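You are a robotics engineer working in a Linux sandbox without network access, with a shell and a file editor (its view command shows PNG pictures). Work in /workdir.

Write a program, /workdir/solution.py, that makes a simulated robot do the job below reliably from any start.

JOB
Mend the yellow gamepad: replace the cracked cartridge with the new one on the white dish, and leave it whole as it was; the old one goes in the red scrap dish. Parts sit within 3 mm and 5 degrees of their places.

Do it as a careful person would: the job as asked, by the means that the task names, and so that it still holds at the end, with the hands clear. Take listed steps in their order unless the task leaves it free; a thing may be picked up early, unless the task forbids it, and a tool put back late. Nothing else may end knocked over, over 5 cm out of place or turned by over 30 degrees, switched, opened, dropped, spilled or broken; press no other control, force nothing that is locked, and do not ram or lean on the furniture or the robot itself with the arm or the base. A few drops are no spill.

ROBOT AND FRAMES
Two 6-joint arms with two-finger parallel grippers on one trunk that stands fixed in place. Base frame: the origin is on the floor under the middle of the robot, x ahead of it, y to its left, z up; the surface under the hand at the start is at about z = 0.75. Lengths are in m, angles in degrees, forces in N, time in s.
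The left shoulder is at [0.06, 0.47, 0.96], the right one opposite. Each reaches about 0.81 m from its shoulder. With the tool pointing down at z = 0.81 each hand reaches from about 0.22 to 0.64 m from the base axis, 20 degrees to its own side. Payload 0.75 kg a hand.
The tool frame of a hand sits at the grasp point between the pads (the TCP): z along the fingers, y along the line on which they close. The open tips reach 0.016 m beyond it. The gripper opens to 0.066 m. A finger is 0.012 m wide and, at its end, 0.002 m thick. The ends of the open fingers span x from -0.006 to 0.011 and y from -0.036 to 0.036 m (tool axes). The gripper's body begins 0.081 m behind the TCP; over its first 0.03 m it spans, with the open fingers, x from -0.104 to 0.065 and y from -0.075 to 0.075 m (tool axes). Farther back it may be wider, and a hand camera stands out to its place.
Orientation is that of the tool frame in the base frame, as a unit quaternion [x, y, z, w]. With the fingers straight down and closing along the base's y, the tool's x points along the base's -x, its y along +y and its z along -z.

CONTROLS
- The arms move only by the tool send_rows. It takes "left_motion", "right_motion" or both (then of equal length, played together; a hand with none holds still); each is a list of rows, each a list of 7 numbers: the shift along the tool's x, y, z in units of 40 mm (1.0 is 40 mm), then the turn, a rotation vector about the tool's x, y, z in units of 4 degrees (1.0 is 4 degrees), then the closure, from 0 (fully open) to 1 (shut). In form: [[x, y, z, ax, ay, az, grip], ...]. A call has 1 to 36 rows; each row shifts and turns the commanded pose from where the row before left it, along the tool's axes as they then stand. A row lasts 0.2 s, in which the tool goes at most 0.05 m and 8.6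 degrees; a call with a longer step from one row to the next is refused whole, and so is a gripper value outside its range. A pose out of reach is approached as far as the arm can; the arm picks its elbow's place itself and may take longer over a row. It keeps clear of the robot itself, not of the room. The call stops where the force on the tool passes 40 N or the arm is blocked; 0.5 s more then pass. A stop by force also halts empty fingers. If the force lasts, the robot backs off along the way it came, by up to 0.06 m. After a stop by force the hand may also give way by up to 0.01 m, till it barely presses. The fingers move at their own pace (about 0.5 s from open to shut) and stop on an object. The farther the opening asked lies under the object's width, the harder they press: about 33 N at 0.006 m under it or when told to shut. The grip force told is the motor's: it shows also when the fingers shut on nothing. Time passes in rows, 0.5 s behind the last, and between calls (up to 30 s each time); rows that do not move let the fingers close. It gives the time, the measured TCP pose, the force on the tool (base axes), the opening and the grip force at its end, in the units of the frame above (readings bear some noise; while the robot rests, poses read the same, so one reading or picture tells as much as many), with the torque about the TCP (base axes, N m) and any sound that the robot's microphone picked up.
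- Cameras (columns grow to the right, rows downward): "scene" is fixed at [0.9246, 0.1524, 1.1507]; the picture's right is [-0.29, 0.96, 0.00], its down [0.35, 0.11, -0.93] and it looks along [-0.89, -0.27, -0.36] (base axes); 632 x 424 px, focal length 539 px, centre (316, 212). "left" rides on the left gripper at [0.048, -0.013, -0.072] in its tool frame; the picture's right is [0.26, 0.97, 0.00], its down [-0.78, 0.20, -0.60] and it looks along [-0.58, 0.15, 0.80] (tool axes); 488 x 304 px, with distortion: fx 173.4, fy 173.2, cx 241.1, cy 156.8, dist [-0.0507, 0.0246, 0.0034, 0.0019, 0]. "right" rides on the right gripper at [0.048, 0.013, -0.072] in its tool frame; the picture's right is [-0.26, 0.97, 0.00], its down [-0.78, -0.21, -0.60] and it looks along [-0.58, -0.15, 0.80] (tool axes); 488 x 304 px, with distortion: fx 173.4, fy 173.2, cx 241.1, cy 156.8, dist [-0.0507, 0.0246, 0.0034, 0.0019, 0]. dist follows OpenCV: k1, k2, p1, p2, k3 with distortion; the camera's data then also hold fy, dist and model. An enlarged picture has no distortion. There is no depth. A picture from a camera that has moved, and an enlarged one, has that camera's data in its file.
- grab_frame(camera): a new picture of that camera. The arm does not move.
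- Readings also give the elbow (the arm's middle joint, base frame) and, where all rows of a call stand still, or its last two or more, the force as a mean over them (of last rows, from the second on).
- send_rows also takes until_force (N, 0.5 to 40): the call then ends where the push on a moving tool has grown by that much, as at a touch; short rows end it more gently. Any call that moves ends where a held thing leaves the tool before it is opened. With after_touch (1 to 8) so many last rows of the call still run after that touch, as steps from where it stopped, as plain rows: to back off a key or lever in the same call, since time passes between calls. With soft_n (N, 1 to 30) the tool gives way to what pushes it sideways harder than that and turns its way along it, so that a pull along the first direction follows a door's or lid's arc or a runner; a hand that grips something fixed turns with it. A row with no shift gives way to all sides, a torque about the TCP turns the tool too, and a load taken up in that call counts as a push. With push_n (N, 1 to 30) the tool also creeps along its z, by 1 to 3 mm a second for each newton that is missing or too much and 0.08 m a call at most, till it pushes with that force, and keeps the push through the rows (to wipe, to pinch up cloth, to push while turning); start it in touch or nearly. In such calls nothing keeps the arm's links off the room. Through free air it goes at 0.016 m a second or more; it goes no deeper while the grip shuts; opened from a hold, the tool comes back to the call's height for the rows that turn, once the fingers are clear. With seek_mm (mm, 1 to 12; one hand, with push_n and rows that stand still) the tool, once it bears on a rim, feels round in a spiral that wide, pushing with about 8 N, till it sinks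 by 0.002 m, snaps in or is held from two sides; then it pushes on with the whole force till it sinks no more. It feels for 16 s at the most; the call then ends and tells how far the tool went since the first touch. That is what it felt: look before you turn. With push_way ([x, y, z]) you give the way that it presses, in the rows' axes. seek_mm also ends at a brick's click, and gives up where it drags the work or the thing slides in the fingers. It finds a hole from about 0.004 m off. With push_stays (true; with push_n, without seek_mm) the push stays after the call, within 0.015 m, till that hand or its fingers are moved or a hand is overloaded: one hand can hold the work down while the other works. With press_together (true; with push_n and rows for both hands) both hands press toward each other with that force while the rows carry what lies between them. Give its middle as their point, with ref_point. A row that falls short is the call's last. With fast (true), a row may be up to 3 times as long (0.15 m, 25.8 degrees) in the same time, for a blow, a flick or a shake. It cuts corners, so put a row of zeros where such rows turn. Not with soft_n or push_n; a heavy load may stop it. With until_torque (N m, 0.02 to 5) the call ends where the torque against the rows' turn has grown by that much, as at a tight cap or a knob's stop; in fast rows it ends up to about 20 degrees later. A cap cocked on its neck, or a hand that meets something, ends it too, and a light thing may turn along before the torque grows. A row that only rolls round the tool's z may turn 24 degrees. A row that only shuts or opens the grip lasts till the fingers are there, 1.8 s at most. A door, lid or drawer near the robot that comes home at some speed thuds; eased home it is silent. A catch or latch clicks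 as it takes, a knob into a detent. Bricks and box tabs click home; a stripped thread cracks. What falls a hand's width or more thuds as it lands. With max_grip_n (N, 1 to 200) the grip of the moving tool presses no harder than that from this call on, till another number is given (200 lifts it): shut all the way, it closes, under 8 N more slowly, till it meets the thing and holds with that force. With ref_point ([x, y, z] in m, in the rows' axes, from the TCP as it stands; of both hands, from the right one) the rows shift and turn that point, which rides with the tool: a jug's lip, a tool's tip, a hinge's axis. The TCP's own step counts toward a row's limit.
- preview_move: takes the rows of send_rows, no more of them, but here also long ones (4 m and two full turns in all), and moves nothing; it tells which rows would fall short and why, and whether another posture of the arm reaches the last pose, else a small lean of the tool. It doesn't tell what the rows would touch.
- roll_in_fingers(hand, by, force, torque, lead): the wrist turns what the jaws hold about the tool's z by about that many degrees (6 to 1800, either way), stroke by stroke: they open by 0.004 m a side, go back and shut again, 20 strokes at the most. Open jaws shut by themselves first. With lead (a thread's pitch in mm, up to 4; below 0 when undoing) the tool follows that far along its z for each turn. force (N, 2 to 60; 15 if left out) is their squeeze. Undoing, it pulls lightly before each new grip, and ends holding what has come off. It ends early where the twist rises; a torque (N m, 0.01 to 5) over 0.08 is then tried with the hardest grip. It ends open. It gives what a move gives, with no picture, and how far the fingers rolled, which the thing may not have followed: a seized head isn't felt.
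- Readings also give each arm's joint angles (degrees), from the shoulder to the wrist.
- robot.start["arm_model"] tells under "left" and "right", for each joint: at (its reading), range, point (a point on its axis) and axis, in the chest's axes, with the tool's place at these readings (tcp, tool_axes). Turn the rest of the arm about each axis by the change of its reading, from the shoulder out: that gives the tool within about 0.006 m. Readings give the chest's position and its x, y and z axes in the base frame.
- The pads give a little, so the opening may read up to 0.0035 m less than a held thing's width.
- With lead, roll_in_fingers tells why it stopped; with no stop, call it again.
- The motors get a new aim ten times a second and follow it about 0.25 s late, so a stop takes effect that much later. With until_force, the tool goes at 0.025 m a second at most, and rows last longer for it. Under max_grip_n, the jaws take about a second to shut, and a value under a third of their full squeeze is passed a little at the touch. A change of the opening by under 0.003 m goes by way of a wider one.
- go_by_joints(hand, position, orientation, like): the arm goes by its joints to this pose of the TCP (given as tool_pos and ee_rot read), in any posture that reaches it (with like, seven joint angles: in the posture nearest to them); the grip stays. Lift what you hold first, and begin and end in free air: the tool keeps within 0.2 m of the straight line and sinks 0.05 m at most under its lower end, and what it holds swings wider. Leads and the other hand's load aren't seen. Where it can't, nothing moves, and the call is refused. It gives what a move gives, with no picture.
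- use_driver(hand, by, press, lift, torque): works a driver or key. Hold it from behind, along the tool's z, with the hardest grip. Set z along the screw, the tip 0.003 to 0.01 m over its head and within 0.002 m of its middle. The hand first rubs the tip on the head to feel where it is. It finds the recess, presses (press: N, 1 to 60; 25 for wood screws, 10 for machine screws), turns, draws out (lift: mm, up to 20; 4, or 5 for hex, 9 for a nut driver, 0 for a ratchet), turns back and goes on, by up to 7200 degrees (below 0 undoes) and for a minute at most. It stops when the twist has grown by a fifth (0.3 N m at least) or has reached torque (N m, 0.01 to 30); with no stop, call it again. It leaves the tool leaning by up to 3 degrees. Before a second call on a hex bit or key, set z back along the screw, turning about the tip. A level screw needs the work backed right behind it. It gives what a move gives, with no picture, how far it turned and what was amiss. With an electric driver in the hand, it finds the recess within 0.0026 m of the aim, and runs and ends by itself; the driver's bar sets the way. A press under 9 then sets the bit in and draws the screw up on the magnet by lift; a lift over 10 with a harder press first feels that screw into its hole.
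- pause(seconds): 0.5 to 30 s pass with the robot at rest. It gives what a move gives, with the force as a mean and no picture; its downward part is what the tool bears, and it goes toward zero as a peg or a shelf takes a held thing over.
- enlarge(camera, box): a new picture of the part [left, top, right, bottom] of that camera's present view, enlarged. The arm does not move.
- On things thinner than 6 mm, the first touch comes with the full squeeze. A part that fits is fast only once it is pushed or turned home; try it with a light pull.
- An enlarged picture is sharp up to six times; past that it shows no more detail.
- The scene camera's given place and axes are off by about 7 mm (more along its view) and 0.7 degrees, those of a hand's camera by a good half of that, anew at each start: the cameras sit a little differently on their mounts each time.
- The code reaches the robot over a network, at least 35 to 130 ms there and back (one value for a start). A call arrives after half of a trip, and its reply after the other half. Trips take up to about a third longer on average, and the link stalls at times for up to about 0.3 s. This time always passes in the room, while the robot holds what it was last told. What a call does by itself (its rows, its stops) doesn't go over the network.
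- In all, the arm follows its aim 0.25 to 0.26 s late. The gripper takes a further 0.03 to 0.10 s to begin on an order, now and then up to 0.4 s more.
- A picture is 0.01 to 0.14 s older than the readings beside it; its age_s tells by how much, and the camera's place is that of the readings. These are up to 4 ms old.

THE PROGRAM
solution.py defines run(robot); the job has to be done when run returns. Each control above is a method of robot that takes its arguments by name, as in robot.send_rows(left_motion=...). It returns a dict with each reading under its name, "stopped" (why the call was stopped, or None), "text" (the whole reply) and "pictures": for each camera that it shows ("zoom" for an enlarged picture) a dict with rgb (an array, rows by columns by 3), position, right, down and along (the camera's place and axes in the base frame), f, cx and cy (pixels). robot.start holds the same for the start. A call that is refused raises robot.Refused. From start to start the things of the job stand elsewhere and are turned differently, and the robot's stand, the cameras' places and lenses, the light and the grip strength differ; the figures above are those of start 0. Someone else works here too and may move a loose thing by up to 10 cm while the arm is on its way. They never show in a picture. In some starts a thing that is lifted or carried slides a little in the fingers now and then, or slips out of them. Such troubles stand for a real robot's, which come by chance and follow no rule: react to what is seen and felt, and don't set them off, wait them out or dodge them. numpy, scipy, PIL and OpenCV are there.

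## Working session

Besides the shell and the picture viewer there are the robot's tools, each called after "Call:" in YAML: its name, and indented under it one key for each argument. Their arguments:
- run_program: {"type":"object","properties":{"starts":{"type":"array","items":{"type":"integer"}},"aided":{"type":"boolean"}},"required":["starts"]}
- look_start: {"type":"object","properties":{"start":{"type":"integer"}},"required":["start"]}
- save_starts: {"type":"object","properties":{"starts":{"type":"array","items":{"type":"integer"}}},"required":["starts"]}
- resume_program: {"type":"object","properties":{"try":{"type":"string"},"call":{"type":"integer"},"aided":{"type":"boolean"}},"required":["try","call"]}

Start 0 reads:
time_s: 0.0
left_tool_pos: [0.3232, 0.1428, 1.0498]
left_ee_rot: [0.002, 1.0, 0.005, -0.005]
left_contact_force: [-0.2, -0.5, -0.1]
left_torque: [-0.02, 0.03, -0.05]
left_finger_gap: 0.066
left_grip_force: 0.0
left_joint angles: [51.2, 12.5, 0.0, 75.7, 0.1, 92.7, 50.9]
left_elbow: [0.1371, 0.3742, 1.2399]
right_tool_pos: [0.3498, -0.2286, 1.0788]
right_ee_rot: [-0.001, 1.0, -0.005, -0.005]
right_contact_force: [0.0, -0.4, 0.4]
right_torque: [0.0, -0.01, -0.02]
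right_finger_gap: 0.066
right_grip_force: 0.0
right_joint angles: [39.8, 4.2, 0.0, 81.3, 0.0, 95.4, 39.7]
right_elbow: [0.1219, -0.4181, 1.2549]
chest position: [-0.0001, 0.0002, 0.96]
chest axes: [[1.0, -0.0002, 0.0], [0.0002, 1.0, 0.0], [0.0, 0.0, 1.0]]
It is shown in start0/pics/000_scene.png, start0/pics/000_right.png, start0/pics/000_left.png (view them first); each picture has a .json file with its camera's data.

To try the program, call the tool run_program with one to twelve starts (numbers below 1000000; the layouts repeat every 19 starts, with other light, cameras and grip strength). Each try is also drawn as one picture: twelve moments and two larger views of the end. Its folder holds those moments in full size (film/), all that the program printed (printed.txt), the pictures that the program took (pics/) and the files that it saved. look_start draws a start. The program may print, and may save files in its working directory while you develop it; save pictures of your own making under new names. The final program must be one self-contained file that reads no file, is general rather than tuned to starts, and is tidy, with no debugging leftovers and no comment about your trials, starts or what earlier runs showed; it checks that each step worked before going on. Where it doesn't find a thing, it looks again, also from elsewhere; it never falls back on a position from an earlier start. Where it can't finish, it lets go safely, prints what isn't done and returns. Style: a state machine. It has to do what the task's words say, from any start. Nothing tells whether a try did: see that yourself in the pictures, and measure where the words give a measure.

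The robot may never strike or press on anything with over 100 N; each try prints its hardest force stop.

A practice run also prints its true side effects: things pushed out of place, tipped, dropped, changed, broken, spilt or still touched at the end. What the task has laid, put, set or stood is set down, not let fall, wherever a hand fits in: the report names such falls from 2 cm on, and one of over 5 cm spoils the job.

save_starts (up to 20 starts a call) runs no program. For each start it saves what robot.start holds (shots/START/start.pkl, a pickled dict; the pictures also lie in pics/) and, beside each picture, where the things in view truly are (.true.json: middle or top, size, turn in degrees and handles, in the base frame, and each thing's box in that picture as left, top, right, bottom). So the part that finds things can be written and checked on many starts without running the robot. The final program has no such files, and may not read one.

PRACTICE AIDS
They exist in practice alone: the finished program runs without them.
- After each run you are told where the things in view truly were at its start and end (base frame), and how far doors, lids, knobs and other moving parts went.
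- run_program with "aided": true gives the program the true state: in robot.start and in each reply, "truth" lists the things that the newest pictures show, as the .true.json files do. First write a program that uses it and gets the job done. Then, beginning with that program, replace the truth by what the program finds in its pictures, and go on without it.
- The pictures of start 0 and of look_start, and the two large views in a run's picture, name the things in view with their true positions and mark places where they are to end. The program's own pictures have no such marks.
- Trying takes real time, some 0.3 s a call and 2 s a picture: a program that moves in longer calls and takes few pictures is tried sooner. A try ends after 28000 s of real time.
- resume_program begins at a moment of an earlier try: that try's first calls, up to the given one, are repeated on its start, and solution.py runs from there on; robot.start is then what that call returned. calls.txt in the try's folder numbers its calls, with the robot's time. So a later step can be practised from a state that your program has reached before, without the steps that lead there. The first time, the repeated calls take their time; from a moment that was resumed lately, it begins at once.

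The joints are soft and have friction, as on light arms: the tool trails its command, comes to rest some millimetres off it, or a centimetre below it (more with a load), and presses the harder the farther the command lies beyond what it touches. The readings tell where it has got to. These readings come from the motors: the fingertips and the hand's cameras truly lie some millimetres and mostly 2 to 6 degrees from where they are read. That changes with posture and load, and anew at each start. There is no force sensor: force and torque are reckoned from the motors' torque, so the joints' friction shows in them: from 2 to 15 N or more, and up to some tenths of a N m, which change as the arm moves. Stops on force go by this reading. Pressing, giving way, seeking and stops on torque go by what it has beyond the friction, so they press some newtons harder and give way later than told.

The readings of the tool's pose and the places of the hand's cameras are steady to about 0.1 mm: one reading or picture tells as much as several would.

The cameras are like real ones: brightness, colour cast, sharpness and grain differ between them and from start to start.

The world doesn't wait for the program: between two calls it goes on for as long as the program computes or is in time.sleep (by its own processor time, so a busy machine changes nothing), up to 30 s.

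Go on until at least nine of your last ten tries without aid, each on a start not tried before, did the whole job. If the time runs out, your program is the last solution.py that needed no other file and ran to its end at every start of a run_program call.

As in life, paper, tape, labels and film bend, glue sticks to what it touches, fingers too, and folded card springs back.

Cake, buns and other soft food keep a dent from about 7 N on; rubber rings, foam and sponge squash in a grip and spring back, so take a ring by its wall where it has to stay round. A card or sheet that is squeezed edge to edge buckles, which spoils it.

```bash
cd /workdir; ls -laR . | head -50; cat start0/pics/*.json; nproc; free -g; python3 -c "import cv2, scipy, numpy; print(cv2.__version__, scipy.__version__, numpy.__version__)"; pip list 2>/dev/null
```

```text
.:
total 16
drwxr-xr-x  4 agent agent 4096 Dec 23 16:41 .
drwxr-xr-x 22 root  root  4096 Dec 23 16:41 ..
drwxr-xr-x  2 agent agent 4096 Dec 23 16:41 pics
drwxr-xr-x  3 agent agent 4096 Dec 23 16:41 start0

./pics:
total 8
drwxr-xr-x 2 agent agent 4096 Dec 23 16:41 .
drwxr-xr-x 4 agent agent 4096 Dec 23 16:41 ..

./start0:
total 12
drwxr-xr-x 3 agent agent 4096 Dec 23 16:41 .
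drwxr-xr-x 4 agent agent 4096 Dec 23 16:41 ..
drwxr-xr-x 2 agent agent 4096 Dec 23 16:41 pics

./start0/pics:
total 884
drwxr-xr-x 2 agent agent   4096 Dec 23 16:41 .
drwxr-xr-x 3 agent agent   4096 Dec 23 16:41 ..
-rw-r--r-- 1 agent agent    276 Jan  1  1970 000_left.json
-rw-r--r-- 1 agent agent 220123 Jan  1  1970 000_left.png
-rw-r--r-- 1 agent agent    273 Jan  1  1970 000_right.json
-rw-r--r-- 1 agent agent 241966 Jan  1  1970 000_right.png
-rw-r--r-- 1 agent agent    198 Jan  1  1970 000_scene.json
-rw-r--r-- 1 agent agent 417617 Jan  1  1970 000_scene.png
{"position": [0.2754, 0.1292, 1.1225], "right": [-0.2521, 0.9676, 0.0134], "down": [0.7824, 0.1957, 0.5913], "along": [0.5695, 0.1596, -0.8063], "f": 173.4, "cx": 241.1, "cy": 156.8, "fy": 173.2, "dist": [-0.0507, 0.0246, 0.0034, 0.0019, 0], "model": "radial", "age_s": 0.025}{"position": [0.3019, -0.215, 1.1516], "right": [0.2546, 0.9669, -0.0126], "down": [0.7826, -0.1985, 0.59], "along": [0.568, -0.16, -0.8073], "f": 173.4, "cx": 241.1, "cy": 156.8, "fy": 173.2, "dist": [-0.0507, 0.0246, 0.0034, 0.0019, 0], "model": "radial", "age_s": 0.033}{"position": [0.9246, 0.1524, 1.1507], "right": [-0.2924, 0.9563, 0.0], "down": [0.3453, 0.1056, -0.9325], "along": [-0.8918, -0.2727, -0.3611], "f": 538.7, "cx": 316.0, "cy": 212.0, "age_s": 0.042}2
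               total        used        free      shared  buff/cache   available
Mem:               3           0           3           0           0           3
Swap:              0           0           0
4.12.0 1.16.1 2.3.5
```

View /workdir/start0/pics/000_scene.png

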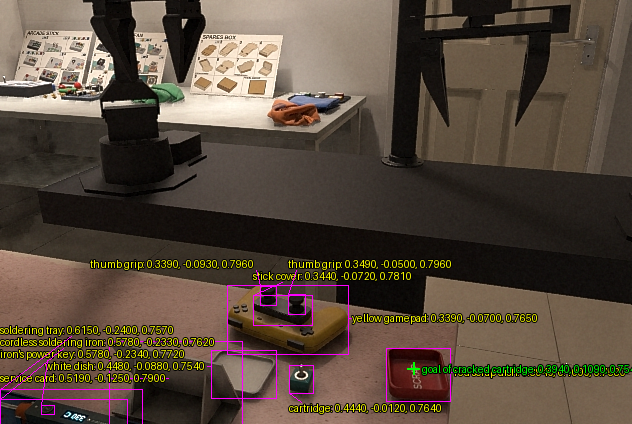

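View /workdir/start0/pics/000_right.png

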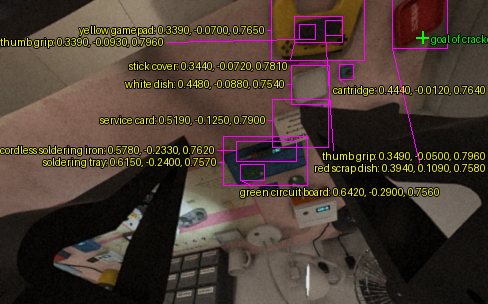

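View /workdir/start0/pics/000_left.png

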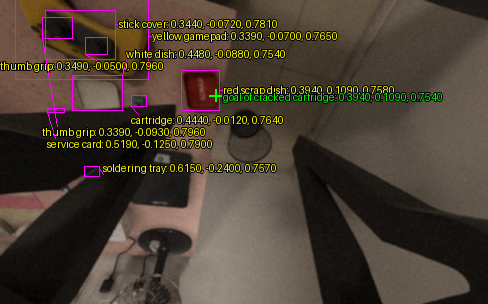

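Call:
save_starts:
  starts: [0,1,2,3,4,5,6,7,8,9,10,11,12,13,14,15,16,17,18]

```text
shots/0: start.pkl, pics/000_scene.true.json, pics/000_right.true.json, pics/000_left.true.json
shots/1: start.pkl, pics/000_scene.true.json, pics/000_right.true.json, pics/000_left.true.json
shots/2: start.pkl, pics/000_scene.true.json, pics/000_right.true.json, pics/000_left.true.json
shots/3: start.pkl, pics/000_scene.true.json, pics/000_right.true.json, pics/000_left.true.json
shots/4: start.pkl, pics/000_scene.true.json, pics/000_right.true.json, pics/000_left.true.json
shots/5: start.pkl, pics/000_scene.true.json, pics/000_right.true.json, pics/000_left.true.json
shots/6: start.pkl, pics/000_scene.true.json, pics/000_right.true.json, pics/000_left.true.json
shots/7: start.pkl, pics/000_scene.true.json, pics/000_right.true.json, pics/000_left.true.json
shots/8: start.pkl, pics/000_scene.true.json, pics/000_right.true.json, pics/000_left.true.json
shots/9: start.pkl, pics/000_scene.true.json, pics/000_right.true.json, pics/000_left.true.json
shots/10: start.pkl, pics/000_scene.true.json, pics/000_right.true.json, pics/000_left.true.json
shots/11: start.pkl, pics/000_scene.true.json, pics/000_right.true.json, pics/000_left.true.json
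shots/12: start.pkl, pics/000_scene.true.json, pics/000_right.true.json, pics/000_left.true.json
shots/13: start.pkl, pics/000_scene.true.json, pics/000_right.true.json, pics/000_left.true.json
shots/14: start.pkl, pics/000_scene.true.json, pics/000_right.true.json, pics/000_left.true.json
shots/15: start.pkl, pics/000_scene.true.json, pics/000_right.true.json, pics/000_left.true.json
shots/16: start.pkl, pics/000_scene.true.json, pics/000_right.true.json, pics/000_left.true.json
shots/17: start.pkl, pics/000_scene.true.json, pics/000_right.true.json, pics/000_left.true.json
shots/18: start.pkl, pics/000_scene.true.json, pics/000_right.true.json, pics/000_left.true.json
```

Call:
look_start:
  start: 1

```text
time_s: 0.0
left_tool_pos: [0.3749, 0.2705, 1.0677]
left_ee_rot: [0.002, 1.0, 0.004, -0.007]
left_contact_force: [-0.4, -0.3, -0.7]
left_torque: [-0.02, -0.01, -0.02]
left_finger_gap: 0.0659
left_grip_force: 0.1
left_joint angles: [32.3, 3.2, 0.0, 84.7, 0.1, 93.0, 32.1]
left_elbow: [0.124, 0.4289, 1.2561]
right_tool_pos: [0.2818, -0.0594, 1.049]
right_ee_rot: [-0.003, 1.0, -0.006, -0.003]
right_contact_force: [0.2, -0.6, 0.2]
right_torque: [0.0, 0.01, -0.02]
right_finger_gap: 0.0659
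right_grip_force: 0.1
right_joint angles: [61.6, 22.9, 0.0, 60.3, 0.1, 97.7, 61.2]
right_elbow: [0.1419, -0.319, 1.2129]
chest position: [0.0, 0.0002, 0.9599]
chest axes: [[1.0, -0.0002, 0.0], [0.0002, 1.0, 0.0], [0.0, 0.0, 1.0]]
pictures: runs/002_start1/pics/000_scene.png, runs/002_start1/pics/000_right.png, runs/002_start1/pics/000_left.png
```

```bash
cd /workdir; ls shots/0 shots/0/pics; cat shots/0/pics/000_scene.true.json; echo; python3 -c "
import pickle
d=pickle.load(open('shots/0/start.pkl','rb'))
for k,v in d.items():
    if k=='pictures':
        for c,p in v.items():
            print(c,{a:(b if a!='rgb' else b.shape) for a,b in p.items()})
    else: print(k,':',v)
"
```

```text
shots/0:
pics
start.pkl

shots/0/pics:
000_left.json
000_left.png
000_left.true.json
000_right.json
000_right.png
000_right.true.json
000_scene.json
000_scene.png
000_scene.true.json
{"time_s": 0.0, "things": [{"name": "yellow gamepad", "centre": [0.339, -0.07, 0.765], "size": [0.153, 0.096, 0.029], "yaw": -104.0, "tilt": 0, "foot_top_z": [0.75, 0.779], "box": [227, 285, 348, 354]}, {"name": "cartridge", "centre": [0.444, -0.012, 0.764], "size": [0.022, 0.022, 0.028], "yaw": 92.0, "tilt": 0, "foot_top_z": [0.75, 0.778], "box": [289, 365, 313, 393]}, {"name": "stick cover", "centre": [0.344, -0.072, 0.781], "size": [0.076, 0.03, 0.01], "yaw": -104.0, "tilt": 0, "foot_top_z": [0.776, 0.787], "box": [253, 295, 312, 325]}, {"name": "thumb grip", "centre": [0.349, -0.05, 0.796], "size": [0.021, 0.021, 0.017], "yaw": -104.0, "tilt": 0, "foot_top_z": [0.787, 0.804], "box": [288, 294, 305, 314]}, {"name": "thumb grip", "centre": [0.339, -0.093, 0.796], "size": [0.021, 0.021, 0.017], "yaw": -104.0, "tilt": 0, "foot_top_z": [0.787, 0.804], "box": [260, 286, 276, 305]}, {"name": "red scrap dish",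 "top": [0.394, 0.109, 0.754], "size": [0.069, 0.059], "yaw": -167.0}, {"name": "red scrap dish", "centre": [0.394, 0.109, 0.758], "size": [0.075, 0.065, 0.016], "yaw": -167.0, "tilt": 0, "foot_top_z": [0.75, 0.766], "box": [386, 348, 450, 401]}, {"name": "service card", "centre": [0.519, -0.125, 0.79], "size": [0.125, 0.05, 0.081], "yaw": -90.0, "tilt": 0, "foot_top_z": [0.75, 0.831], "box": [109, 341, 242, 424]}, {"name": "white dish", "centre": [0.448, -0.088, 0.754], "size": [0.075, 0.065, 0.008], "yaw": -90.0, "tilt": 0, "foot_top_z": [0.75, 0.758], "box": [211, 350, 276, 398]}, {"name": "iron's power key", "centre": [0.578, -0.234, 0.772], "handles": [[0.578, -0.234, 0.773]], "moves": "slides", "axis": [0.0, 0.0, -1.0], "now": -0.0, "shut_open": [0.0, 0.002], "box": [41, 405, 54, 414]}, {"name": "cordless soldering iron", "centre": [0.578, -0.233, 0.762], "size": [0.169, 0.022, 0.019], "yaw": -90.0, "tilt": 0, "foot_top_z": [0.753, 0.772], "box": [0, 399, 127, 424]}, {"name": "soldering tray", "centre": [0.615, -0.24, 0.757], "size": [0.22, 0.124, 0.015], "yaw": -90.0, "tilt": 0, "foot_top_z": [0.75, 0.765], "box": [0, 389, 142, 424]}, {"name": "green circuit board", "centre": [0.642, -0.29, 0.756], "size": [0.064, 0.042, 0.006], "yaw": -90.0, "tilt": 0, "foot_top_z": [0.753, 0.759]}]}
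stopped : None
text : time_s: 0.0
left_tool_pos: [0.3232, 0.1428, 1.0498]
left_ee_rot: [0.002, 1.0, 0.005, -0.005]
left_contact_force: [-0.2, -0.5, -0.1]
left_torque: [-0.02, 0.03, -0.05]
left_finger_gap: 0.066
left_grip_force: 0.0
left_joint angles: [51.2, 12.5, 0.0, 75.7, 0.1, 92.7, 50.9]
left_elbow: [0.1371, 0.3742, 1.2399]
right_tool_pos: [0.3498, -0.2286, 1.0788]
right_ee_rot: [-0.001, 1.0, -0.005, -0.005]
right_contact_force: [0.0, -0.4, 0.4]
right_torque: [0.0, -0.01, -0.02]
right_finger_gap: 0.066
right_grip_force: 0.0
right_joint angles: [39.8, 4.2, 0.0, 81.3, 0.0, 95.4, 39.7]
right_elbow: [0.1219, -0.4181, 1.2549]
chest position: [-0.0001, 0.0002, 0.96]
chest axes: [[1.0, -0.0002, 0.0], [0.0002, 1.0, 0.0], [0.0, 0.0, 1.0]]
time_s : 0.0
left_tool_pos : [0.3232, 0.1428, 1.0498]
left_ee_rot : [0.002, 1.0, 0.005, -0.005]
left_contact_force : [-0.2, -0.5, -0.1]
left_torque : [-0.02, 0.03, -0.05]
left_finger_gap : 0.066
left_grip_force : 0.0
left_joint angles : [51.2, 12.5, 0.0, 75.7, 0.1, 92.7, 50.9]
left_elbow : [0.1371, 0.3742, 1.2399]
right_tool_pos : [0.3498, -0.2286, 1.0788]
right_ee_rot : [-0.001, 1.0, -0.005, -0.005]
right_contact_force : [0.0, -0.4, 0.4]
right_torque : [0.0, -0.01, -0.02]
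right_finger_gap : 0.066
right_grip_force : 0.0
right_joint angles : [39.8, 4.2, 0.0, 81.3, 0.0, 95.4, 39.7]
right_elbow : [0.1219, -0.4181, 1.2549]
chest position : [-0.0001, 0.0002, 0.96]
chest axes : [[1.0, -0.0002, 0.0], [0.0002, 1.0, 0.0], [0.0, 0.0, 1.0]]
scene {'position': array([0.9246, 0.1524, 1.1507]), 'right': array([-0.2924,  0.9563,  0.    ]), 'down': array([ 0.3453,  0.1056, -0.9325]), 'along': array([-0.8918, -0.2727, -0.3611]), 'f': 538.7, 'cx': 316.0, 'cy': 212.0, 'age_s': 0.042, 'rgb': (424, 632, 3)}
right {'position': array([ 0.3019, -0.215 ,  1.1516]), 'right': array([ 0.2546,  0.9669, -0.0126]), 'down': array([ 0.7826, -0.1985,  0.59  ]), 'along': array([ 0.568 , -0.16  , -0.8073]), 'f': 173.4, 'cx': 241.1, 'cy': 156.8, 'fy': 173.2, 'dist': array([-0.0507,  0.0246,  0.0034,  0.0019,  0.    ]), 'model': 'radial', 'age_s': 0.033, 'rgb': (304, 488, 3)}
left {'position': array([0.2754, 0.1292, 1.1225]), 'right': array([-0.2521,  0.9676,  0.0134]), 'down': array([0.7824, 0.1957, 0.5913]), 'along': array([ 0.5695,  0.1596, -0.8063]), 'f': 173.4, 'cx': 241.1, 'cy': 156.8, 'fy': 173.2, 'dist': array([-0.0507,  0.0246,  0.0034,  0.0019,  0.    ]), 'model': 'radial', 'age_s': 0.025, 'rgb': (304, 488, 3)}
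arm_model : {'left': {'at': [51.15, 12.47, 0.0, 75.72, 0.07, 92.7, 50.92], 'range': [[-175.0, 175.0], [-104.0, 70.0], [0.0, 0.0], [2.0, 178.0], [-175.0, 175.0], [-105.0, 126.0], [-175.0, 175.0]], 'point': [[0.06, 0.47, -0.048], [0.06, 0.47, 0.0], [0.06, 0.47, 0.0], [0.1371, 0.3743, 0.2801], [0.2625, 0.2186, 0.2864], [0.3252, 0.1407, 0.2895], [0.3241, 0.1419, 0.1848]], 'axis': [[0.0, 0.0, -1.0], [0.7788, 0.6273, 0.0], [0.0, 0.0, 0.0], [0.7788, 0.6273, 0.0], [-0.6269, 0.7784, -0.0315], [0.7788, 0.6272, -0.0012], [0.0107, -0.0114, 0.9999]], 'slides': [False, False, False, False, False, False, False], 'tcp': [0.3231, 0.143, 0.0898], 'tool_axes': [[-0.9999, 0.0033, 0.0099], [0.0034, 0.9999, 0.0113], [-0.0099, 0.0114, -0.9999]]}, 'right': {'at': [39.84, 4.16, 0.0, 81.33, -0.01, 95.39, 39.69], 'range': [[-175.0, 175.0], [-104.0, 70.0], [0.0, 0.0], [2.0, 178.0], [-175.0, 175.0], [-105.0, 126.0], [-175.0, 175.0]], 'point': [[0.06, -0.47, -0.0481], [0.06, -0.47, 0.0], [0.06, -0.47, 0.0], [0.1223, -0.418, 0.2949], [0.2754, -0.2903, 0.3106], [0.352, -0.2264, 0.3185], [0.3507, -0.2275, 0.2138]], 'axis': [[0.0, 0.0, 1.0], [-0.6406, 0.7679, 0.0], [0.0, 0.0, 0.0], [-0.6406, 0.7679, 0.0], [0.7655, 0.6386, 0.0787], [-0.6406, 0.7679, -0.0001], [-0.0117, -0.0099, -0.9999]], 'slides': [False, False, False, False, False, False, False], 'tcp': [0.3497, -0.2284, 0.1188], 'tool_axes': [[-0.9999, -0.0017, 0.0109], [-0.0018, 1.0, -0.0099], [-0.0109, -0.0099, -0.9999]]}}
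```

```bash
cd /workdir; mkdir -p tmp; python3 -c "
from PIL import Image
for g in range(2):
    W=Image.new('RGB',(632*3,424*3))
    for i in range(9):
        s=g*9+i
        W.paste(Image.open(f'shots/{s}/pics/000_scene.png'),((i%3)*632,(i//3)*424))
    W.save(f'tmp/scenes{g}.png')
"
```

```text
(no output)
```

View /workdir/tmp/scenes0.png

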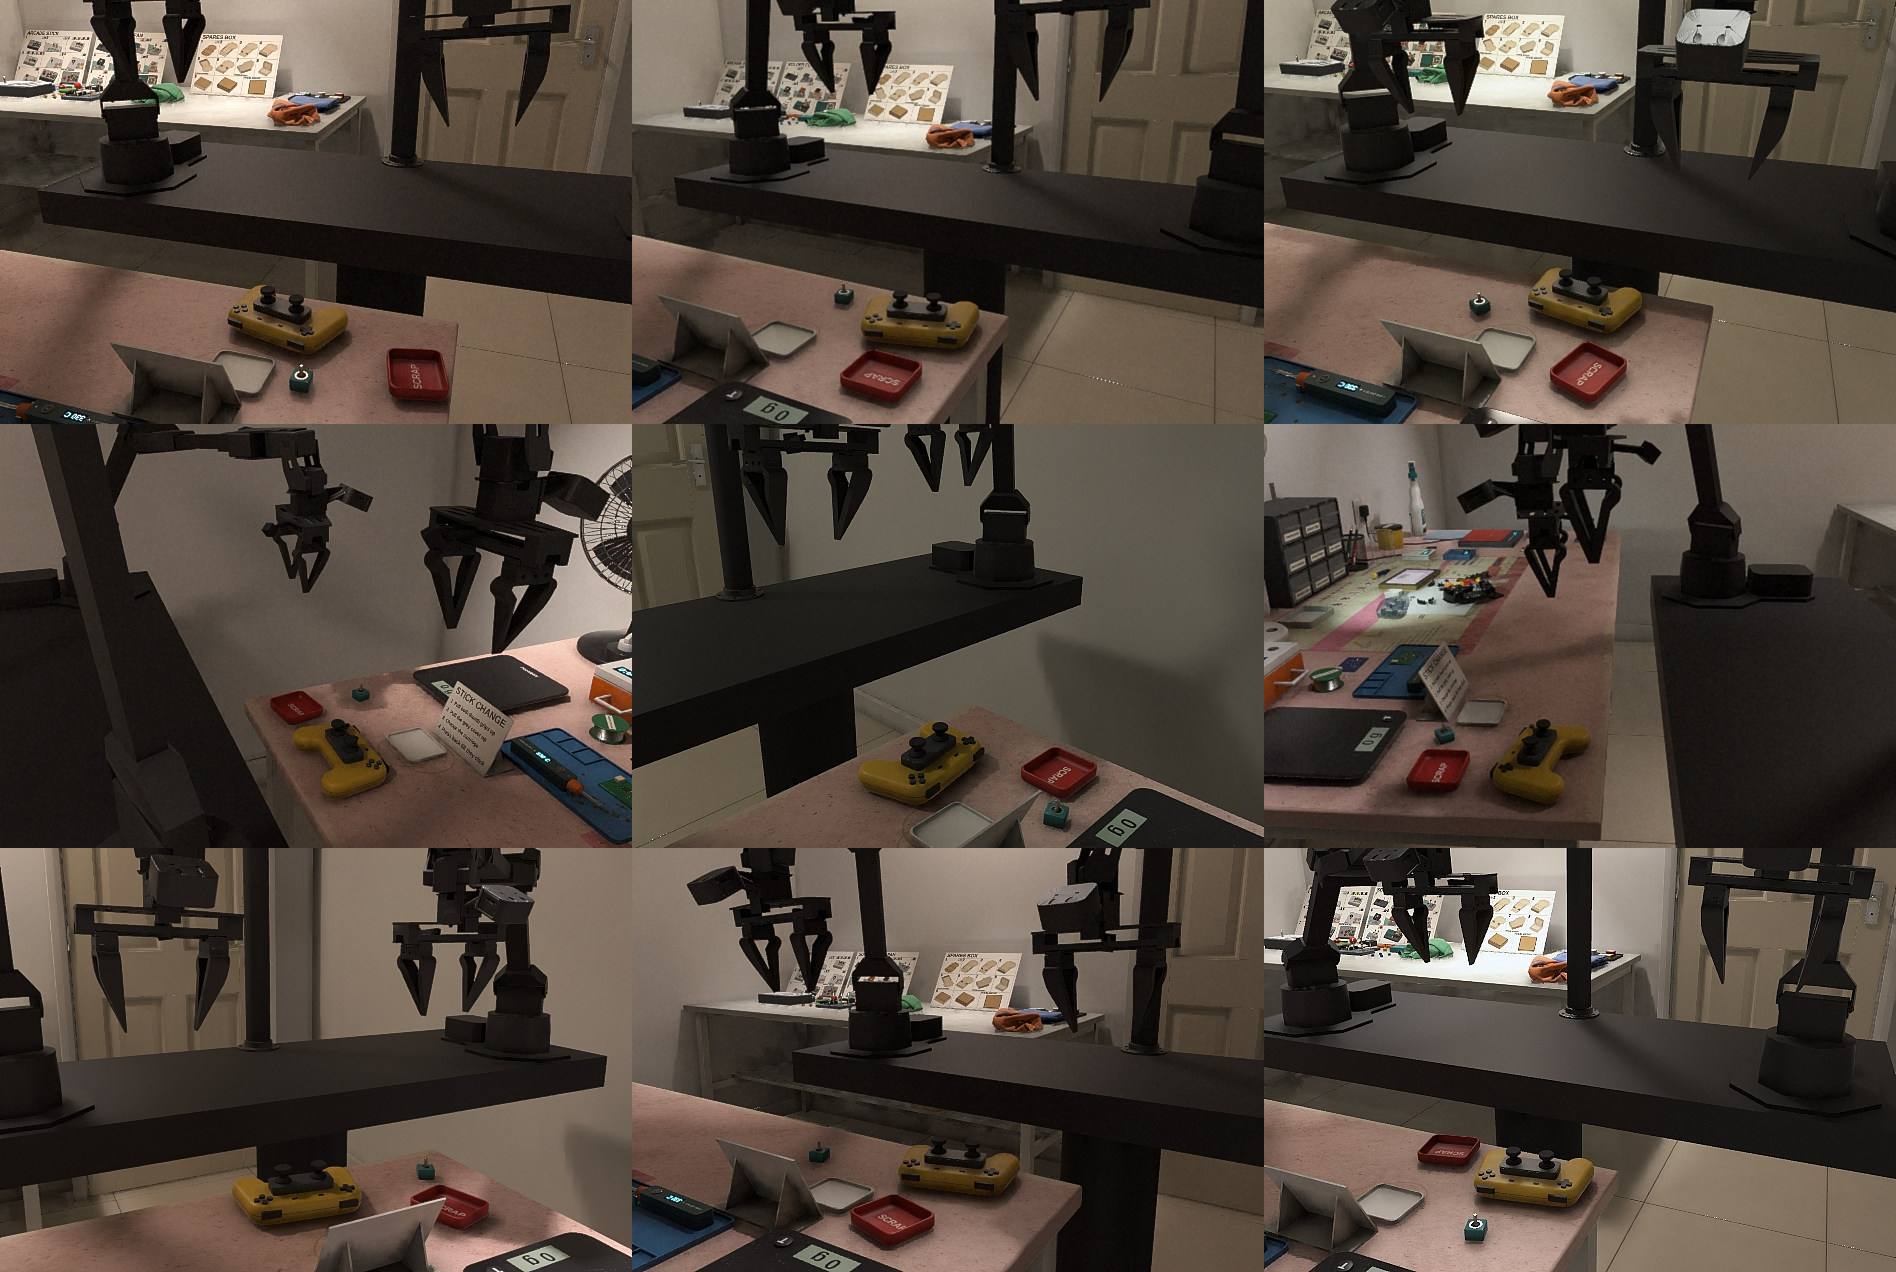

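View /workdir/tmp/scenes1.png

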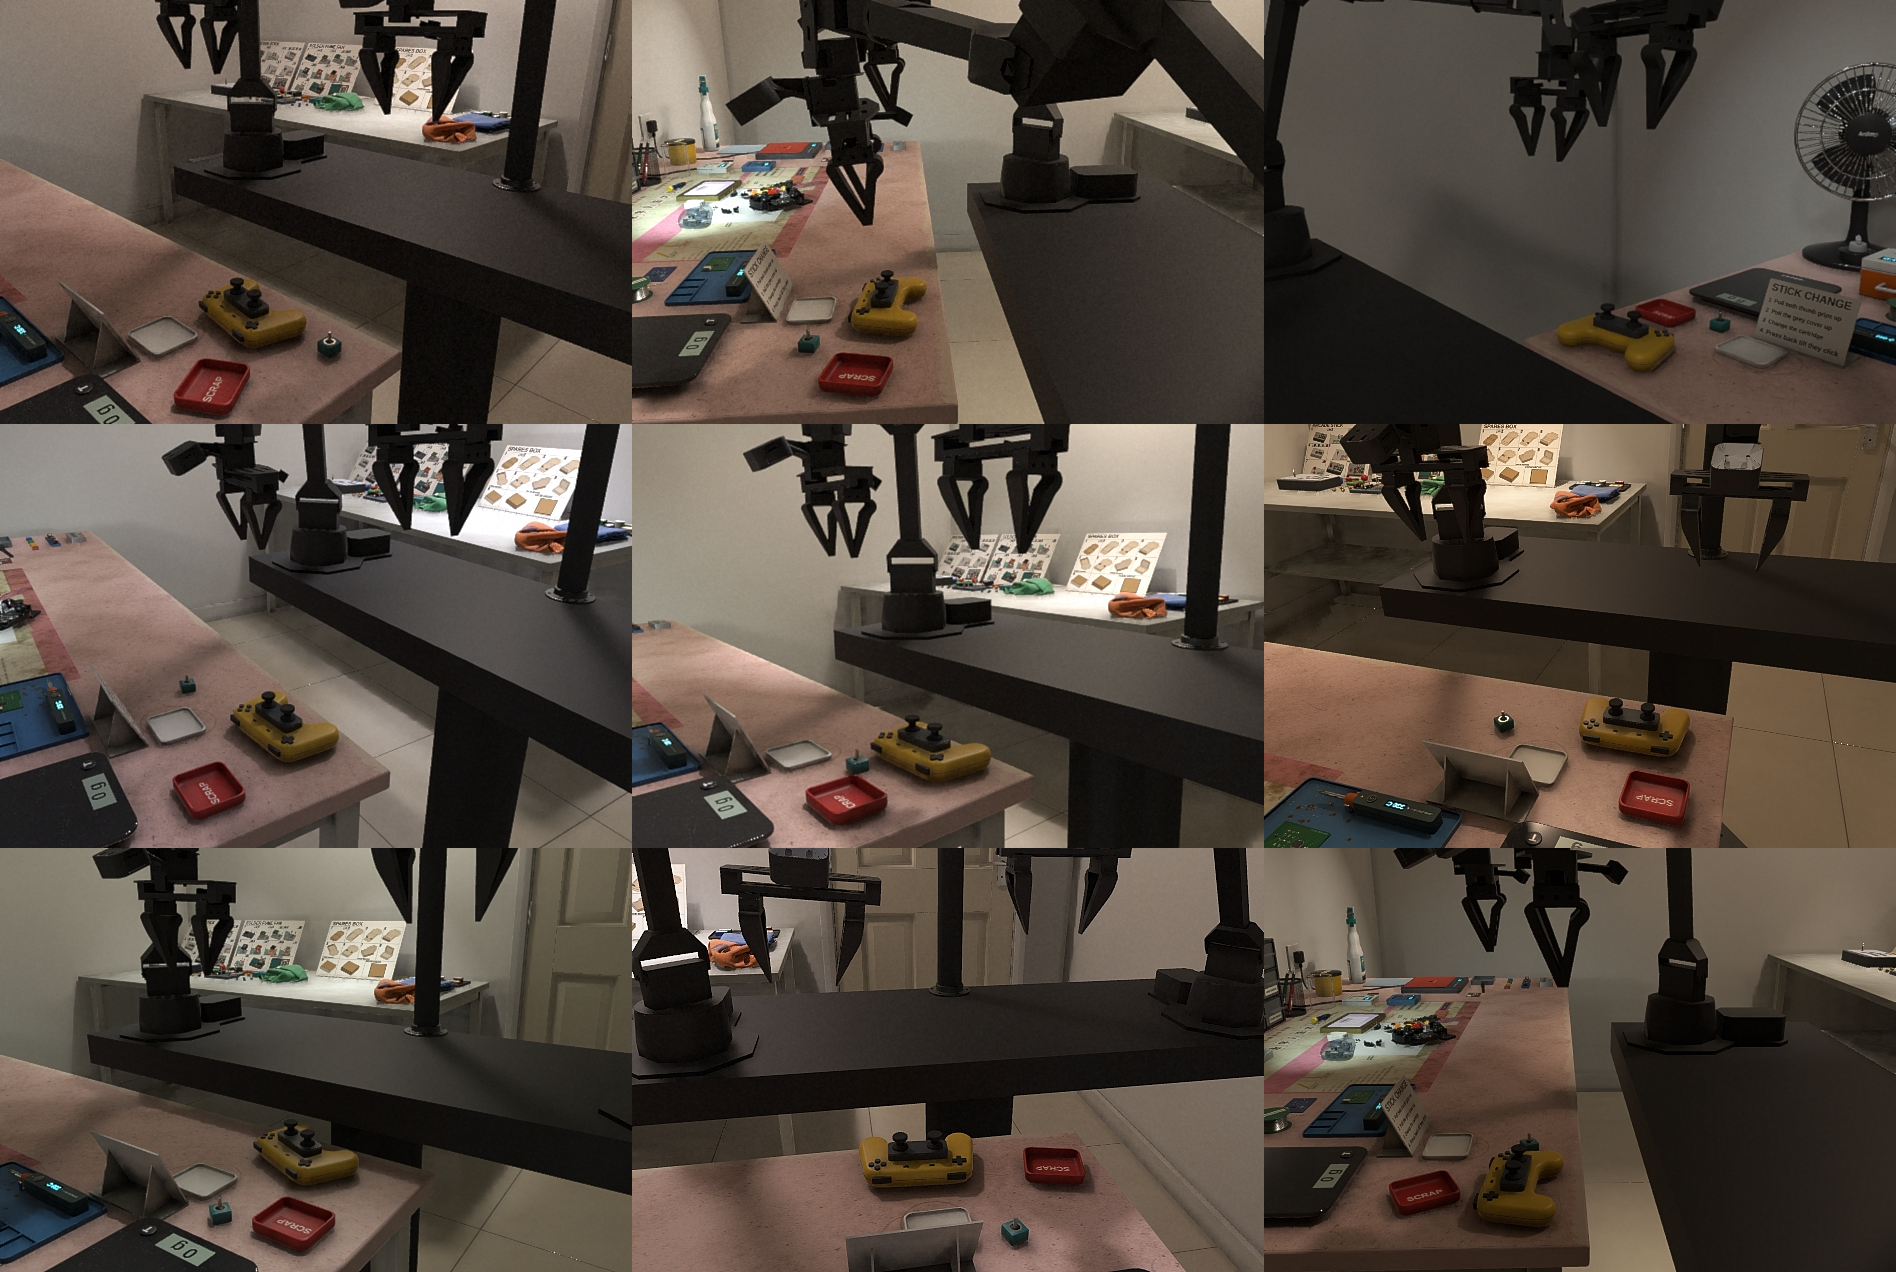

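```bash
cd /workdir; python3 -c "
import json,pickle
for s in range(19):
    T={}
    for c in ['scene','left','right']:
        for t in json.load(open(f'shots/{s}/pics/000_{c}.true.json'))['things']:
            if 'centre' in t: T[(t['name'],tuple(t['centre']))]=t
    d=pickle.load(open(f'shots/{s}/start.pkl','rb'))
    print(s,d['pictures']['scene']['position'],d['pictures']['scene']['along'])
    for k,t in T.items():
        if t['name'] in ['thumb grip','iron\'s power key','green circuit board','cordless soldering iron']: continue
        print('   ',t['name'],t['centre'],t.get('size'),t.get('yaw'))
"
```

```text
0 [0.9246 0.1524 1.1507] [-0.8918 -0.2727 -0.3611]
    yellow gamepad [0.339, -0.07, 0.765] [0.153, 0.096, 0.029] -104.0
    cartridge [0.444, -0.012, 0.764] [0.022, 0.022, 0.028] 92.0
    stick cover [0.344, -0.072, 0.781] [0.076, 0.03, 0.01] -104.0
    red scrap dish [0.394, 0.109, 0.758] [0.075, 0.065, 0.016] -167.0
    service card [0.519, -0.125, 0.79] [0.125, 0.05, 0.081] -90.0
    white dish [0.448, -0.088, 0.754] [0.075, 0.065, 0.008] -90.0
    soldering tray [0.615, -0.24, 0.757] [0.22, 0.124, 0.015] -90.0
1 [0.9626 0.4134 1.1087] [-0.8652 -0.4069 -0.2929]
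    yellow gamepad [0.397, 0.104, 0.765] [0.153, 0.096, 0.029] -75.0
    cartridge [0.368, -0.033, 0.764] [0.022, 0.022, 0.028] -79.0
    stick cover [0.402, 0.106, 0.781] [0.076, 0.03, 0.01] -75.0
    white dish [0.498, -0.038, 0.754] [0.075, 0.065, 0.008] -90.0
    red scrap dish [0.515, 0.122, 0.758] [0.075, 0.065, 0.016] -90.0
    service card [0.569, -0.075, 0.79] [0.125, 0.05, 0.081] -90.0
2 [0.8775 0.2306 1.1797] [-0.8589 -0.3093 -0.4081]
    yellow gamepad [0.275, 0.025, 0.765] [0.153, 0.096, 0.029] -99.0
    cartridge [0.328, -0.105, 0.764] [0.022, 0.022, 0.028] -32.0
    stick cover [0.28, 0.024, 0.781] [0.076, 0.03, 0.01] -99.0
    red scrap dish [0.404, 0.079, 0.758] [0.075, 0.065, 0.016] -18.0
    service card [0.469, -0.075, 0.79] [0.125, 0.05, 0.081] -90.0
    white dish [0.398, -0.038, 0.754] [0.075, 0.065, 0.008] -90.0
    kitchen scale tare button [0.524, 0.015, 0.769] None None
    kitchen scale [0.61, 0.07, 0.759] [0.17, 0.22, 0.018] -90.0
    soldering tray [0.565, -0.19, 0.757] [0.22, 0.124, 0.015] -90.0
3 [ 0.0392 -0.8057  1.2233] [ 0.338   0.862  -0.3778]
    yellow gamepad [0.328, -0.185, 0.765] [0.153, 0.096, 0.029] -92.0
    cartridge [0.44, -0.024, 0.764] [0.022, 0.022, 0.028] -166.0
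    stick cover [0.333, -0.185, 0.781] [0.076, 0.03, 0.01] -92.0
    red scrap dish [0.323, -0.026, 0.758] [0.075, 0.065, 0.016] -81.0
    white dish [0.448, -0.188, 0.754] [0.075, 0.065, 0.008] -90.0
    service card [0.519, -0.225, 0.79] [0.125, 0.05, 0.081] -90.0
    soldering tray [0.615, -0.34, 0.757] [0.22, 0.124, 0.015] -90.0
    kitchen scale [0.66, -0.08, 0.759] [0.17, 0.22, 0.018] -90.0
4 [ 0.8438 -0.5098  1.146 ] [-0.6571  0.6762 -0.3331]
    yellow gamepad [0.393, -0.079, 0.765] [0.153, 0.096, 0.029] -81.0
    cartridge [0.56, -0.048, 0.764] [0.022, 0.022, 0.028] -70.0
    stick cover [0.399, -0.078, 0.781] [0.076, 0.03, 0.01] -81.0
    white dish [0.498, -0.138, 0.754] [0.075, 0.065, 0.008] -90.0
    service card [0.569, -0.175, 0.79] [0.125, 0.05, 0.081] -90.0
    red scrap dish [0.515, 0.022, 0.758] [0.075, 0.065, 0.016] -90.0
    kitchen scale tare button [0.624, -0.085, 0.769] None None
5 [0.2377 0.683  1.1852] [ 0.0661 -0.9291 -0.3639]
    yellow gamepad [0.336, 0.045, 0.765] [0.153, 0.096, 0.029] -103.0
    cartridge [0.484, -0.013, 0.764] [0.022, 0.022, 0.028] 128.0
    stick cover [0.342, 0.044, 0.781] [0.076, 0.03, 0.01] -103.0
    white dish [0.448, -0.088, 0.754] [0.075, 0.065, 0.008] -90.0
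    service card [0.519, -0.125, 0.79] [0.125, 0.05, 0.081] -90.0
    red scrap dish [0.465, 0.072, 0.758] [0.075, 0.065, 0.016] -90.0
    kitchen scale tare button [0.574, -0.035, 0.769] None None
    soldering tray [0.615, -0.24, 0.757] [0.22, 0.124, 0.015] -90.0
    kitchen scale [0.66, 0.02, 0.759] [0.17, 0.22, 0.018] -90.0
6 [ 0.9217 -0.4605  1.0657] [-0.8657  0.4557 -0.2071]
    yellow gamepad [0.335, -0.169, 0.765] [0.153, 0.096, 0.029] -100.0
    cartridge [0.337, 0.02, 0.764] [0.022, 0.022, 0.028] 151.0
    stick cover [0.341, -0.17, 0.781] [0.076, 0.03, 0.01] -100.0
    red scrap dish [0.433, -0.02, 0.758] [0.075, 0.065, 0.016] 15.0
    white dish [0.448, -0.138, 0.754] [0.075, 0.065, 0.008] -90.0
    service card [0.519, -0.175, 0.79] [0.125, 0.05, 0.081] -90.0
    kitchen scale tare button [0.574, -0.085, 0.769] None None
    soldering tray [0.615, -0.29, 0.757] [0.22, 0.124, 0.015] -90.0
    kitchen scale [0.66, -0.03, 0.759] [0.17, 0.22, 0.018] -90.0
    blue circuit board [0.735, -0.31, 0.753] [0.064, 0.042, 0.006] -90.0
7 [0.9488 0.2494 1.0486] [-0.8303 -0.5198 -0.201 ]
    yellow gamepad [0.376, -0.094, 0.765] [0.153, 0.096, 0.029] -74.0
    cartridge [0.421, -0.29, 0.764] [0.022, 0.022, 0.028] 18.0
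    stick cover [0.381, -0.092, 0.781] [0.076, 0.03, 0.01] -74.0
    service card [0.569, -0.225, 0.79] [0.125, 0.05, 0.081] -90.0
    white dish [0.498, -0.188, 0.754] [0.075, 0.065, 0.008] -90.0
    red scrap dish [0.516, -0.089, 0.758] [0.075, 0.065, 0.016] 75.0
    soldering tray [0.665, -0.34, 0.757] [0.22, 0.124, 0.015] -90.0
    kitchen scale tare button [0.624, -0.135, 0.769] None None
    solder reel [0.779, -0.278, 0.762] [0.069, 0.052, 0.024] -130.0
    blue circuit board [0.785, -0.36, 0.753] [0.064, 0.042, 0.006] -90.0
8 [0.9442 0.4692 1.1625] [-0.8784 -0.346  -0.3296]
    yellow gamepad [0.339, 0.157, 0.765] [0.153, 0.096, 0.029] -80.0
    cartridge [0.457, 0.145, 0.764] [0.022, 0.022, 0.028] -161.0
    stick cover [0.345, 0.158, 0.781] [0.076, 0.03, 0.01] -80.0
    red scrap dish [0.308, 0.009, 0.758] [0.075, 0.065, 0.016] -79.0
    white dish [0.448, 0.012, 0.754] [0.075, 0.065, 0.008] -90.0
    service card [0.519, -0.025, 0.79] [0.125, 0.05, 0.081] -90.0
    kitchen scale tare button [0.574, 0.065, 0.769] None None
9 [0.8103 0.4346 1.1369] [-0.6802 -0.6534 -0.3321]
    yellow gamepad [0.391, -0.092, 0.765] [0.153, 0.096, 0.029] -98.0
    cartridge [0.371, 0.035, 0.764] [0.022, 0.022, 0.028] -92.0
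    stick cover [0.397, -0.093, 0.781] [0.076, 0.03, 0.01] -98.0
    white dish [0.498, -0.138, 0.754] [0.075, 0.065, 0.008] -90.0
    red scrap dish [0.517, -0.004, 0.758] [0.075, 0.065, 0.016] -149.0
    service card [0.569, -0.175, 0.79] [0.125, 0.05, 0.081] -90.0
    kitchen scale tare button [0.624, -0.085, 0.769] None None
10 [0.3082 0.5798 1.1315] [-0.0636 -0.949  -0.3089]
    yellow gamepad [0.335, -0.177, 0.765] [0.153, 0.096, 0.029] -98.0
    cartridge [0.436, -0.084, 0.764] [0.022, 0.022, 0.028] -102.0
    stick cover [0.34, -0.178, 0.781] [0.076, 0.03, 0.01] -98.0
    red scrap dish [0.369, -0.007, 0.758] [0.075, 0.065, 0.016] -15.0
    white dish [0.448, -0.188, 0.754] [0.075, 0.065, 0.008] -90.0
    kitchen scale tare button [0.574, -0.135, 0.769] None None
    service card [0.519, -0.225, 0.79] [0.125, 0.05, 0.081] -90.0
    kitchen scale [0.66, -0.08, 0.759] [0.17, 0.22, 0.018] -90.0
    soldering tray [0.615, -0.34, 0.757] [0.22, 0.124, 0.015] -90.0
11 [-0.1289 -0.4673  1.0697] [ 0.6539  0.7338 -0.1842]
    yellow gamepad [0.379, 0.038, 0.765] [0.153, 0.096, 0.029] -82.0
    cartridge [0.537, -0.012, 0.764] [0.022, 0.022, 0.028] -177.0
    stick cover [0.385, 0.039, 0.781] [0.076, 0.03, 0.01] -82.0
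    red scrap dish [0.515, 0.072, 0.758] [0.075, 0.065, 0.016] -90.0
    white dish [0.498, -0.088, 0.754] [0.075, 0.065, 0.008] -90.0
    kitchen scale tare button [0.624, -0.035, 0.769] None None
    service card [0.569, -0.125, 0.79] [0.125, 0.05, 0.081] -90.0
    kitchen scale [0.71, 0.02, 0.759] [0.17, 0.22, 0.018] -90.0
12 [0.7414 0.5613 1.1657] [-0.4958 -0.7814 -0.3789]
    yellow gamepad [0.43, 0.004, 0.765] [0.153, 0.096, 0.029] -83.0
    cartridge [0.494, -0.186, 0.764] [0.022, 0.022, 0.028] -8.0
    stick cover [0.435, 0.004, 0.781] [0.076, 0.03, 0.01] -83.0
    white dish [0.548, -0.088, 0.754] [0.075, 0.065, 0.008] -90.0
    service card [0.619, -0.125, 0.79] [0.125, 0.05, 0.081] -90.0
    red scrap dish [0.565, 0.072, 0.758] [0.075, 0.065, 0.016] -90.0
    kitchen scale tare button [0.674, -0.035, 0.769] None None
    soldering tray [0.715, -0.24, 0.757] [0.22, 0.124, 0.015] -90.0
13 [0.7255 0.4815 1.0355] [-0.6141 -0.769  -0.1774]
    yellow gamepad [0.326, -0.07, 0.765] [0.153, 0.096, 0.029] -87.0
    cartridge [0.41, -0.101, 0.764] [0.022, 0.022, 0.028] -95.0
    stick cover [0.332, -0.07, 0.781] [0.076, 0.03, 0.01] -87.0
    white dish [0.448, -0.188, 0.754] [0.075, 0.065, 0.008] -90.0
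    service card [0.519, -0.225, 0.79] [0.125, 0.05, 0.081] -90.0
    red scrap dish [0.465, -0.028, 0.758] [0.075, 0.065, 0.016] -90.0
    kitchen scale tare button [0.574, -0.135, 0.769] None None
    soldering tray [0.615, -0.34, 0.757] [0.22, 0.124, 0.015] -90.0
    kitchen scale [0.66, -0.08, 0.759] [0.17, 0.22, 0.018] -90.0
14 [0.9906 0.0895 1.2038] [-0.8524 -0.2699 -0.4478]
    yellow gamepad [0.393, -0.034, 0.765] [0.153, 0.096, 0.029] -89.0
    cartridge [0.43, -0.213, 0.764] [0.022, 0.022, 0.028] 143.0
    stick cover [0.399, -0.034, 0.781] [0.076, 0.03, 0.01] -89.0
    red scrap dish [0.515, 0.022, 0.758] [0.075, 0.065, 0.016] -90.0
    service card [0.569, -0.175, 0.79] [0.125, 0.05, 0.081] -90.0
    white dish [0.498, -0.138, 0.754] [0.075, 0.065, 0.008] -90.0
    soldering tray [0.665, -0.29, 0.757] [0.22, 0.124, 0.015] -90.0
    kitchen scale tare button [0.624, -0.085, 0.769] None None
15 [0.834  0.44   1.0873] [-0.796  -0.5453 -0.2626]
    yellow gamepad [0.277, 0.034, 0.765] [0.153, 0.096, 0.029] -113.0
    cartridge [0.445, 0.041, 0.764] [0.022, 0.022, 0.028] 55.0
    stick cover [0.282, 0.032, 0.781] [0.076, 0.03, 0.01] -113.0
    service card [0.469, -0.075, 0.79] [0.125, 0.05, 0.081] -90.0
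    white dish [0.398, -0.038, 0.754] [0.075, 0.065, 0.008] -90.0
    kitchen scale tare button [0.524, 0.015, 0.769] None None
    red scrap dish [0.415, 0.122, 0.758] [0.075, 0.065, 0.016] -90.0
    soldering tray [0.565, -0.19, 0.757] [0.22, 0.124, 0.015] -90.0
    kitchen scale [0.61, 0.07, 0.759] [0.17, 0.22, 0.018] -90.0
    solder reel [0.679, -0.128, 0.762] [0.069, 0.052, 0.024] -130.0
16 [ 0.929  -0.2298  1.1698] [-0.9071  0.1703 -0.385 ]
    yellow gamepad [0.319, -0.144, 0.765] [0.153, 0.096, 0.029] -95.0
    cartridge [0.469, -0.059, 0.764] [0.022, 0.022, 0.028] -163.0
    stick cover [0.325, -0.145, 0.781] [0.076, 0.03, 0.01] -95.0
    red scrap dish [0.356, 0.028, 0.758] [0.075, 0.065, 0.016] -105.0
    white dish [0.448, -0.138, 0.754] [0.075, 0.065, 0.008] -90.0
    service card [0.519, -0.175, 0.79] [0.125, 0.05, 0.081] -90.0
    soldering tray [0.615, -0.29, 0.757] [0.22, 0.124, 0.015] -90.0
    kitchen scale tare button [0.574, -0.085, 0.769] None None
17 [0.2901 0.5779 1.1306] [-0.0291 -0.955  -0.2953]
    yellow gamepad [0.335, -0.058, 0.765] [0.153, 0.096, 0.029] -95.0
    cartridge [0.331, -0.179, 0.764] [0.022, 0.022, 0.028] 116.0
    stick cover [0.34, -0.059, 0.781] [0.076, 0.03, 0.01] -95.0
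    service card [0.519, -0.225, 0.79] [0.125, 0.05, 0.081] -90.0
    white dish [0.448, -0.188, 0.754] [0.075, 0.065, 0.008] -90.0
    red scrap dish [0.453, -0.053, 0.758] [0.075, 0.065, 0.016] -153.0
    kitchen scale tare button [0.574, -0.135, 0.769] None None
    soldering tray [0.615, -0.34, 0.757] [0.22, 0.124, 0.015] -90.0
    kitchen scale [0.66, -0.08, 0.759] [0.17, 0.22, 0.018] -90.0
    solder reel [0.729, -0.278, 0.762] [0.069, 0.052, 0.024] -130.0
18 [ 0.9786 -0.2651  1.2074] [-0.8504  0.3164 -0.4204]
    yellow gamepad [0.381, 0.025, 0.765] [0.153, 0.096, 0.029] -107.0
    cartridge [0.456, -0.202, 0.764] [0.022, 0.022, 0.028] 77.0
    stick cover [0.386, 0.023, 0.781] [0.076, 0.03, 0.01] -107.0
    red scrap dish [0.515, 0.072, 0.758] [0.075, 0.065, 0.016] -90.0
    white dish [0.498, -0.088, 0.754] [0.075, 0.065, 0.008] -90.0
    service card [0.569, -0.125, 0.79] [0.125, 0.05, 0.081] -90.0
    kitchen scale tare button [0.624, -0.035, 0.769] None None
```

```bash
cd /workdir; cat > solution.py <<'EOF'
import numpy as np
from scipy.spatial.transform import Rotation as Rot
from PIL import Image
def run(robot):
    s=robot.start
    print([ (t['name'],t.get('centre')) for t in s['truth']] if isinstance(s.get('truth'),list) else s.get('truth'))
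    print(dir(robot))
    sc=s['pictures']['scene']
    T=s['truth']
    if isinstance(T,dict): print(T.keys())
    def proj(p):
        d=np.array(p)-sc['position']
        z=d@sc['along']
        return sc['cx']+sc['f']*(d@sc['right'])/z, sc['cy']+sc['f']*(d@sc['down'])/z
    for name,c,h in [('pad',[0.328,-0.185,0.775],55),('cart',[0.44,-0.024,0.764],20),('card',[0.519,-0.225,0.79],55)]:
        u,v=proj(c)
        r=robot.enlarge(camera='scene',box=[int(u-h),int(v-h),int(u+h),int(v+h)])
        z=r['pictures']['zoom']
        print(name,{k:(v if k!='rgb' else v.shape) for k,v in z.items()})
        print(r['text'])
    r=robot.send_rows(left_motion=[[0,0,0.1,0,0,0,0]]*3)
    print(r['text'])
    print(r.keys(), r['pictures'].keys())
    print(r['truth'])
EOF
```

```text
(no output)
```

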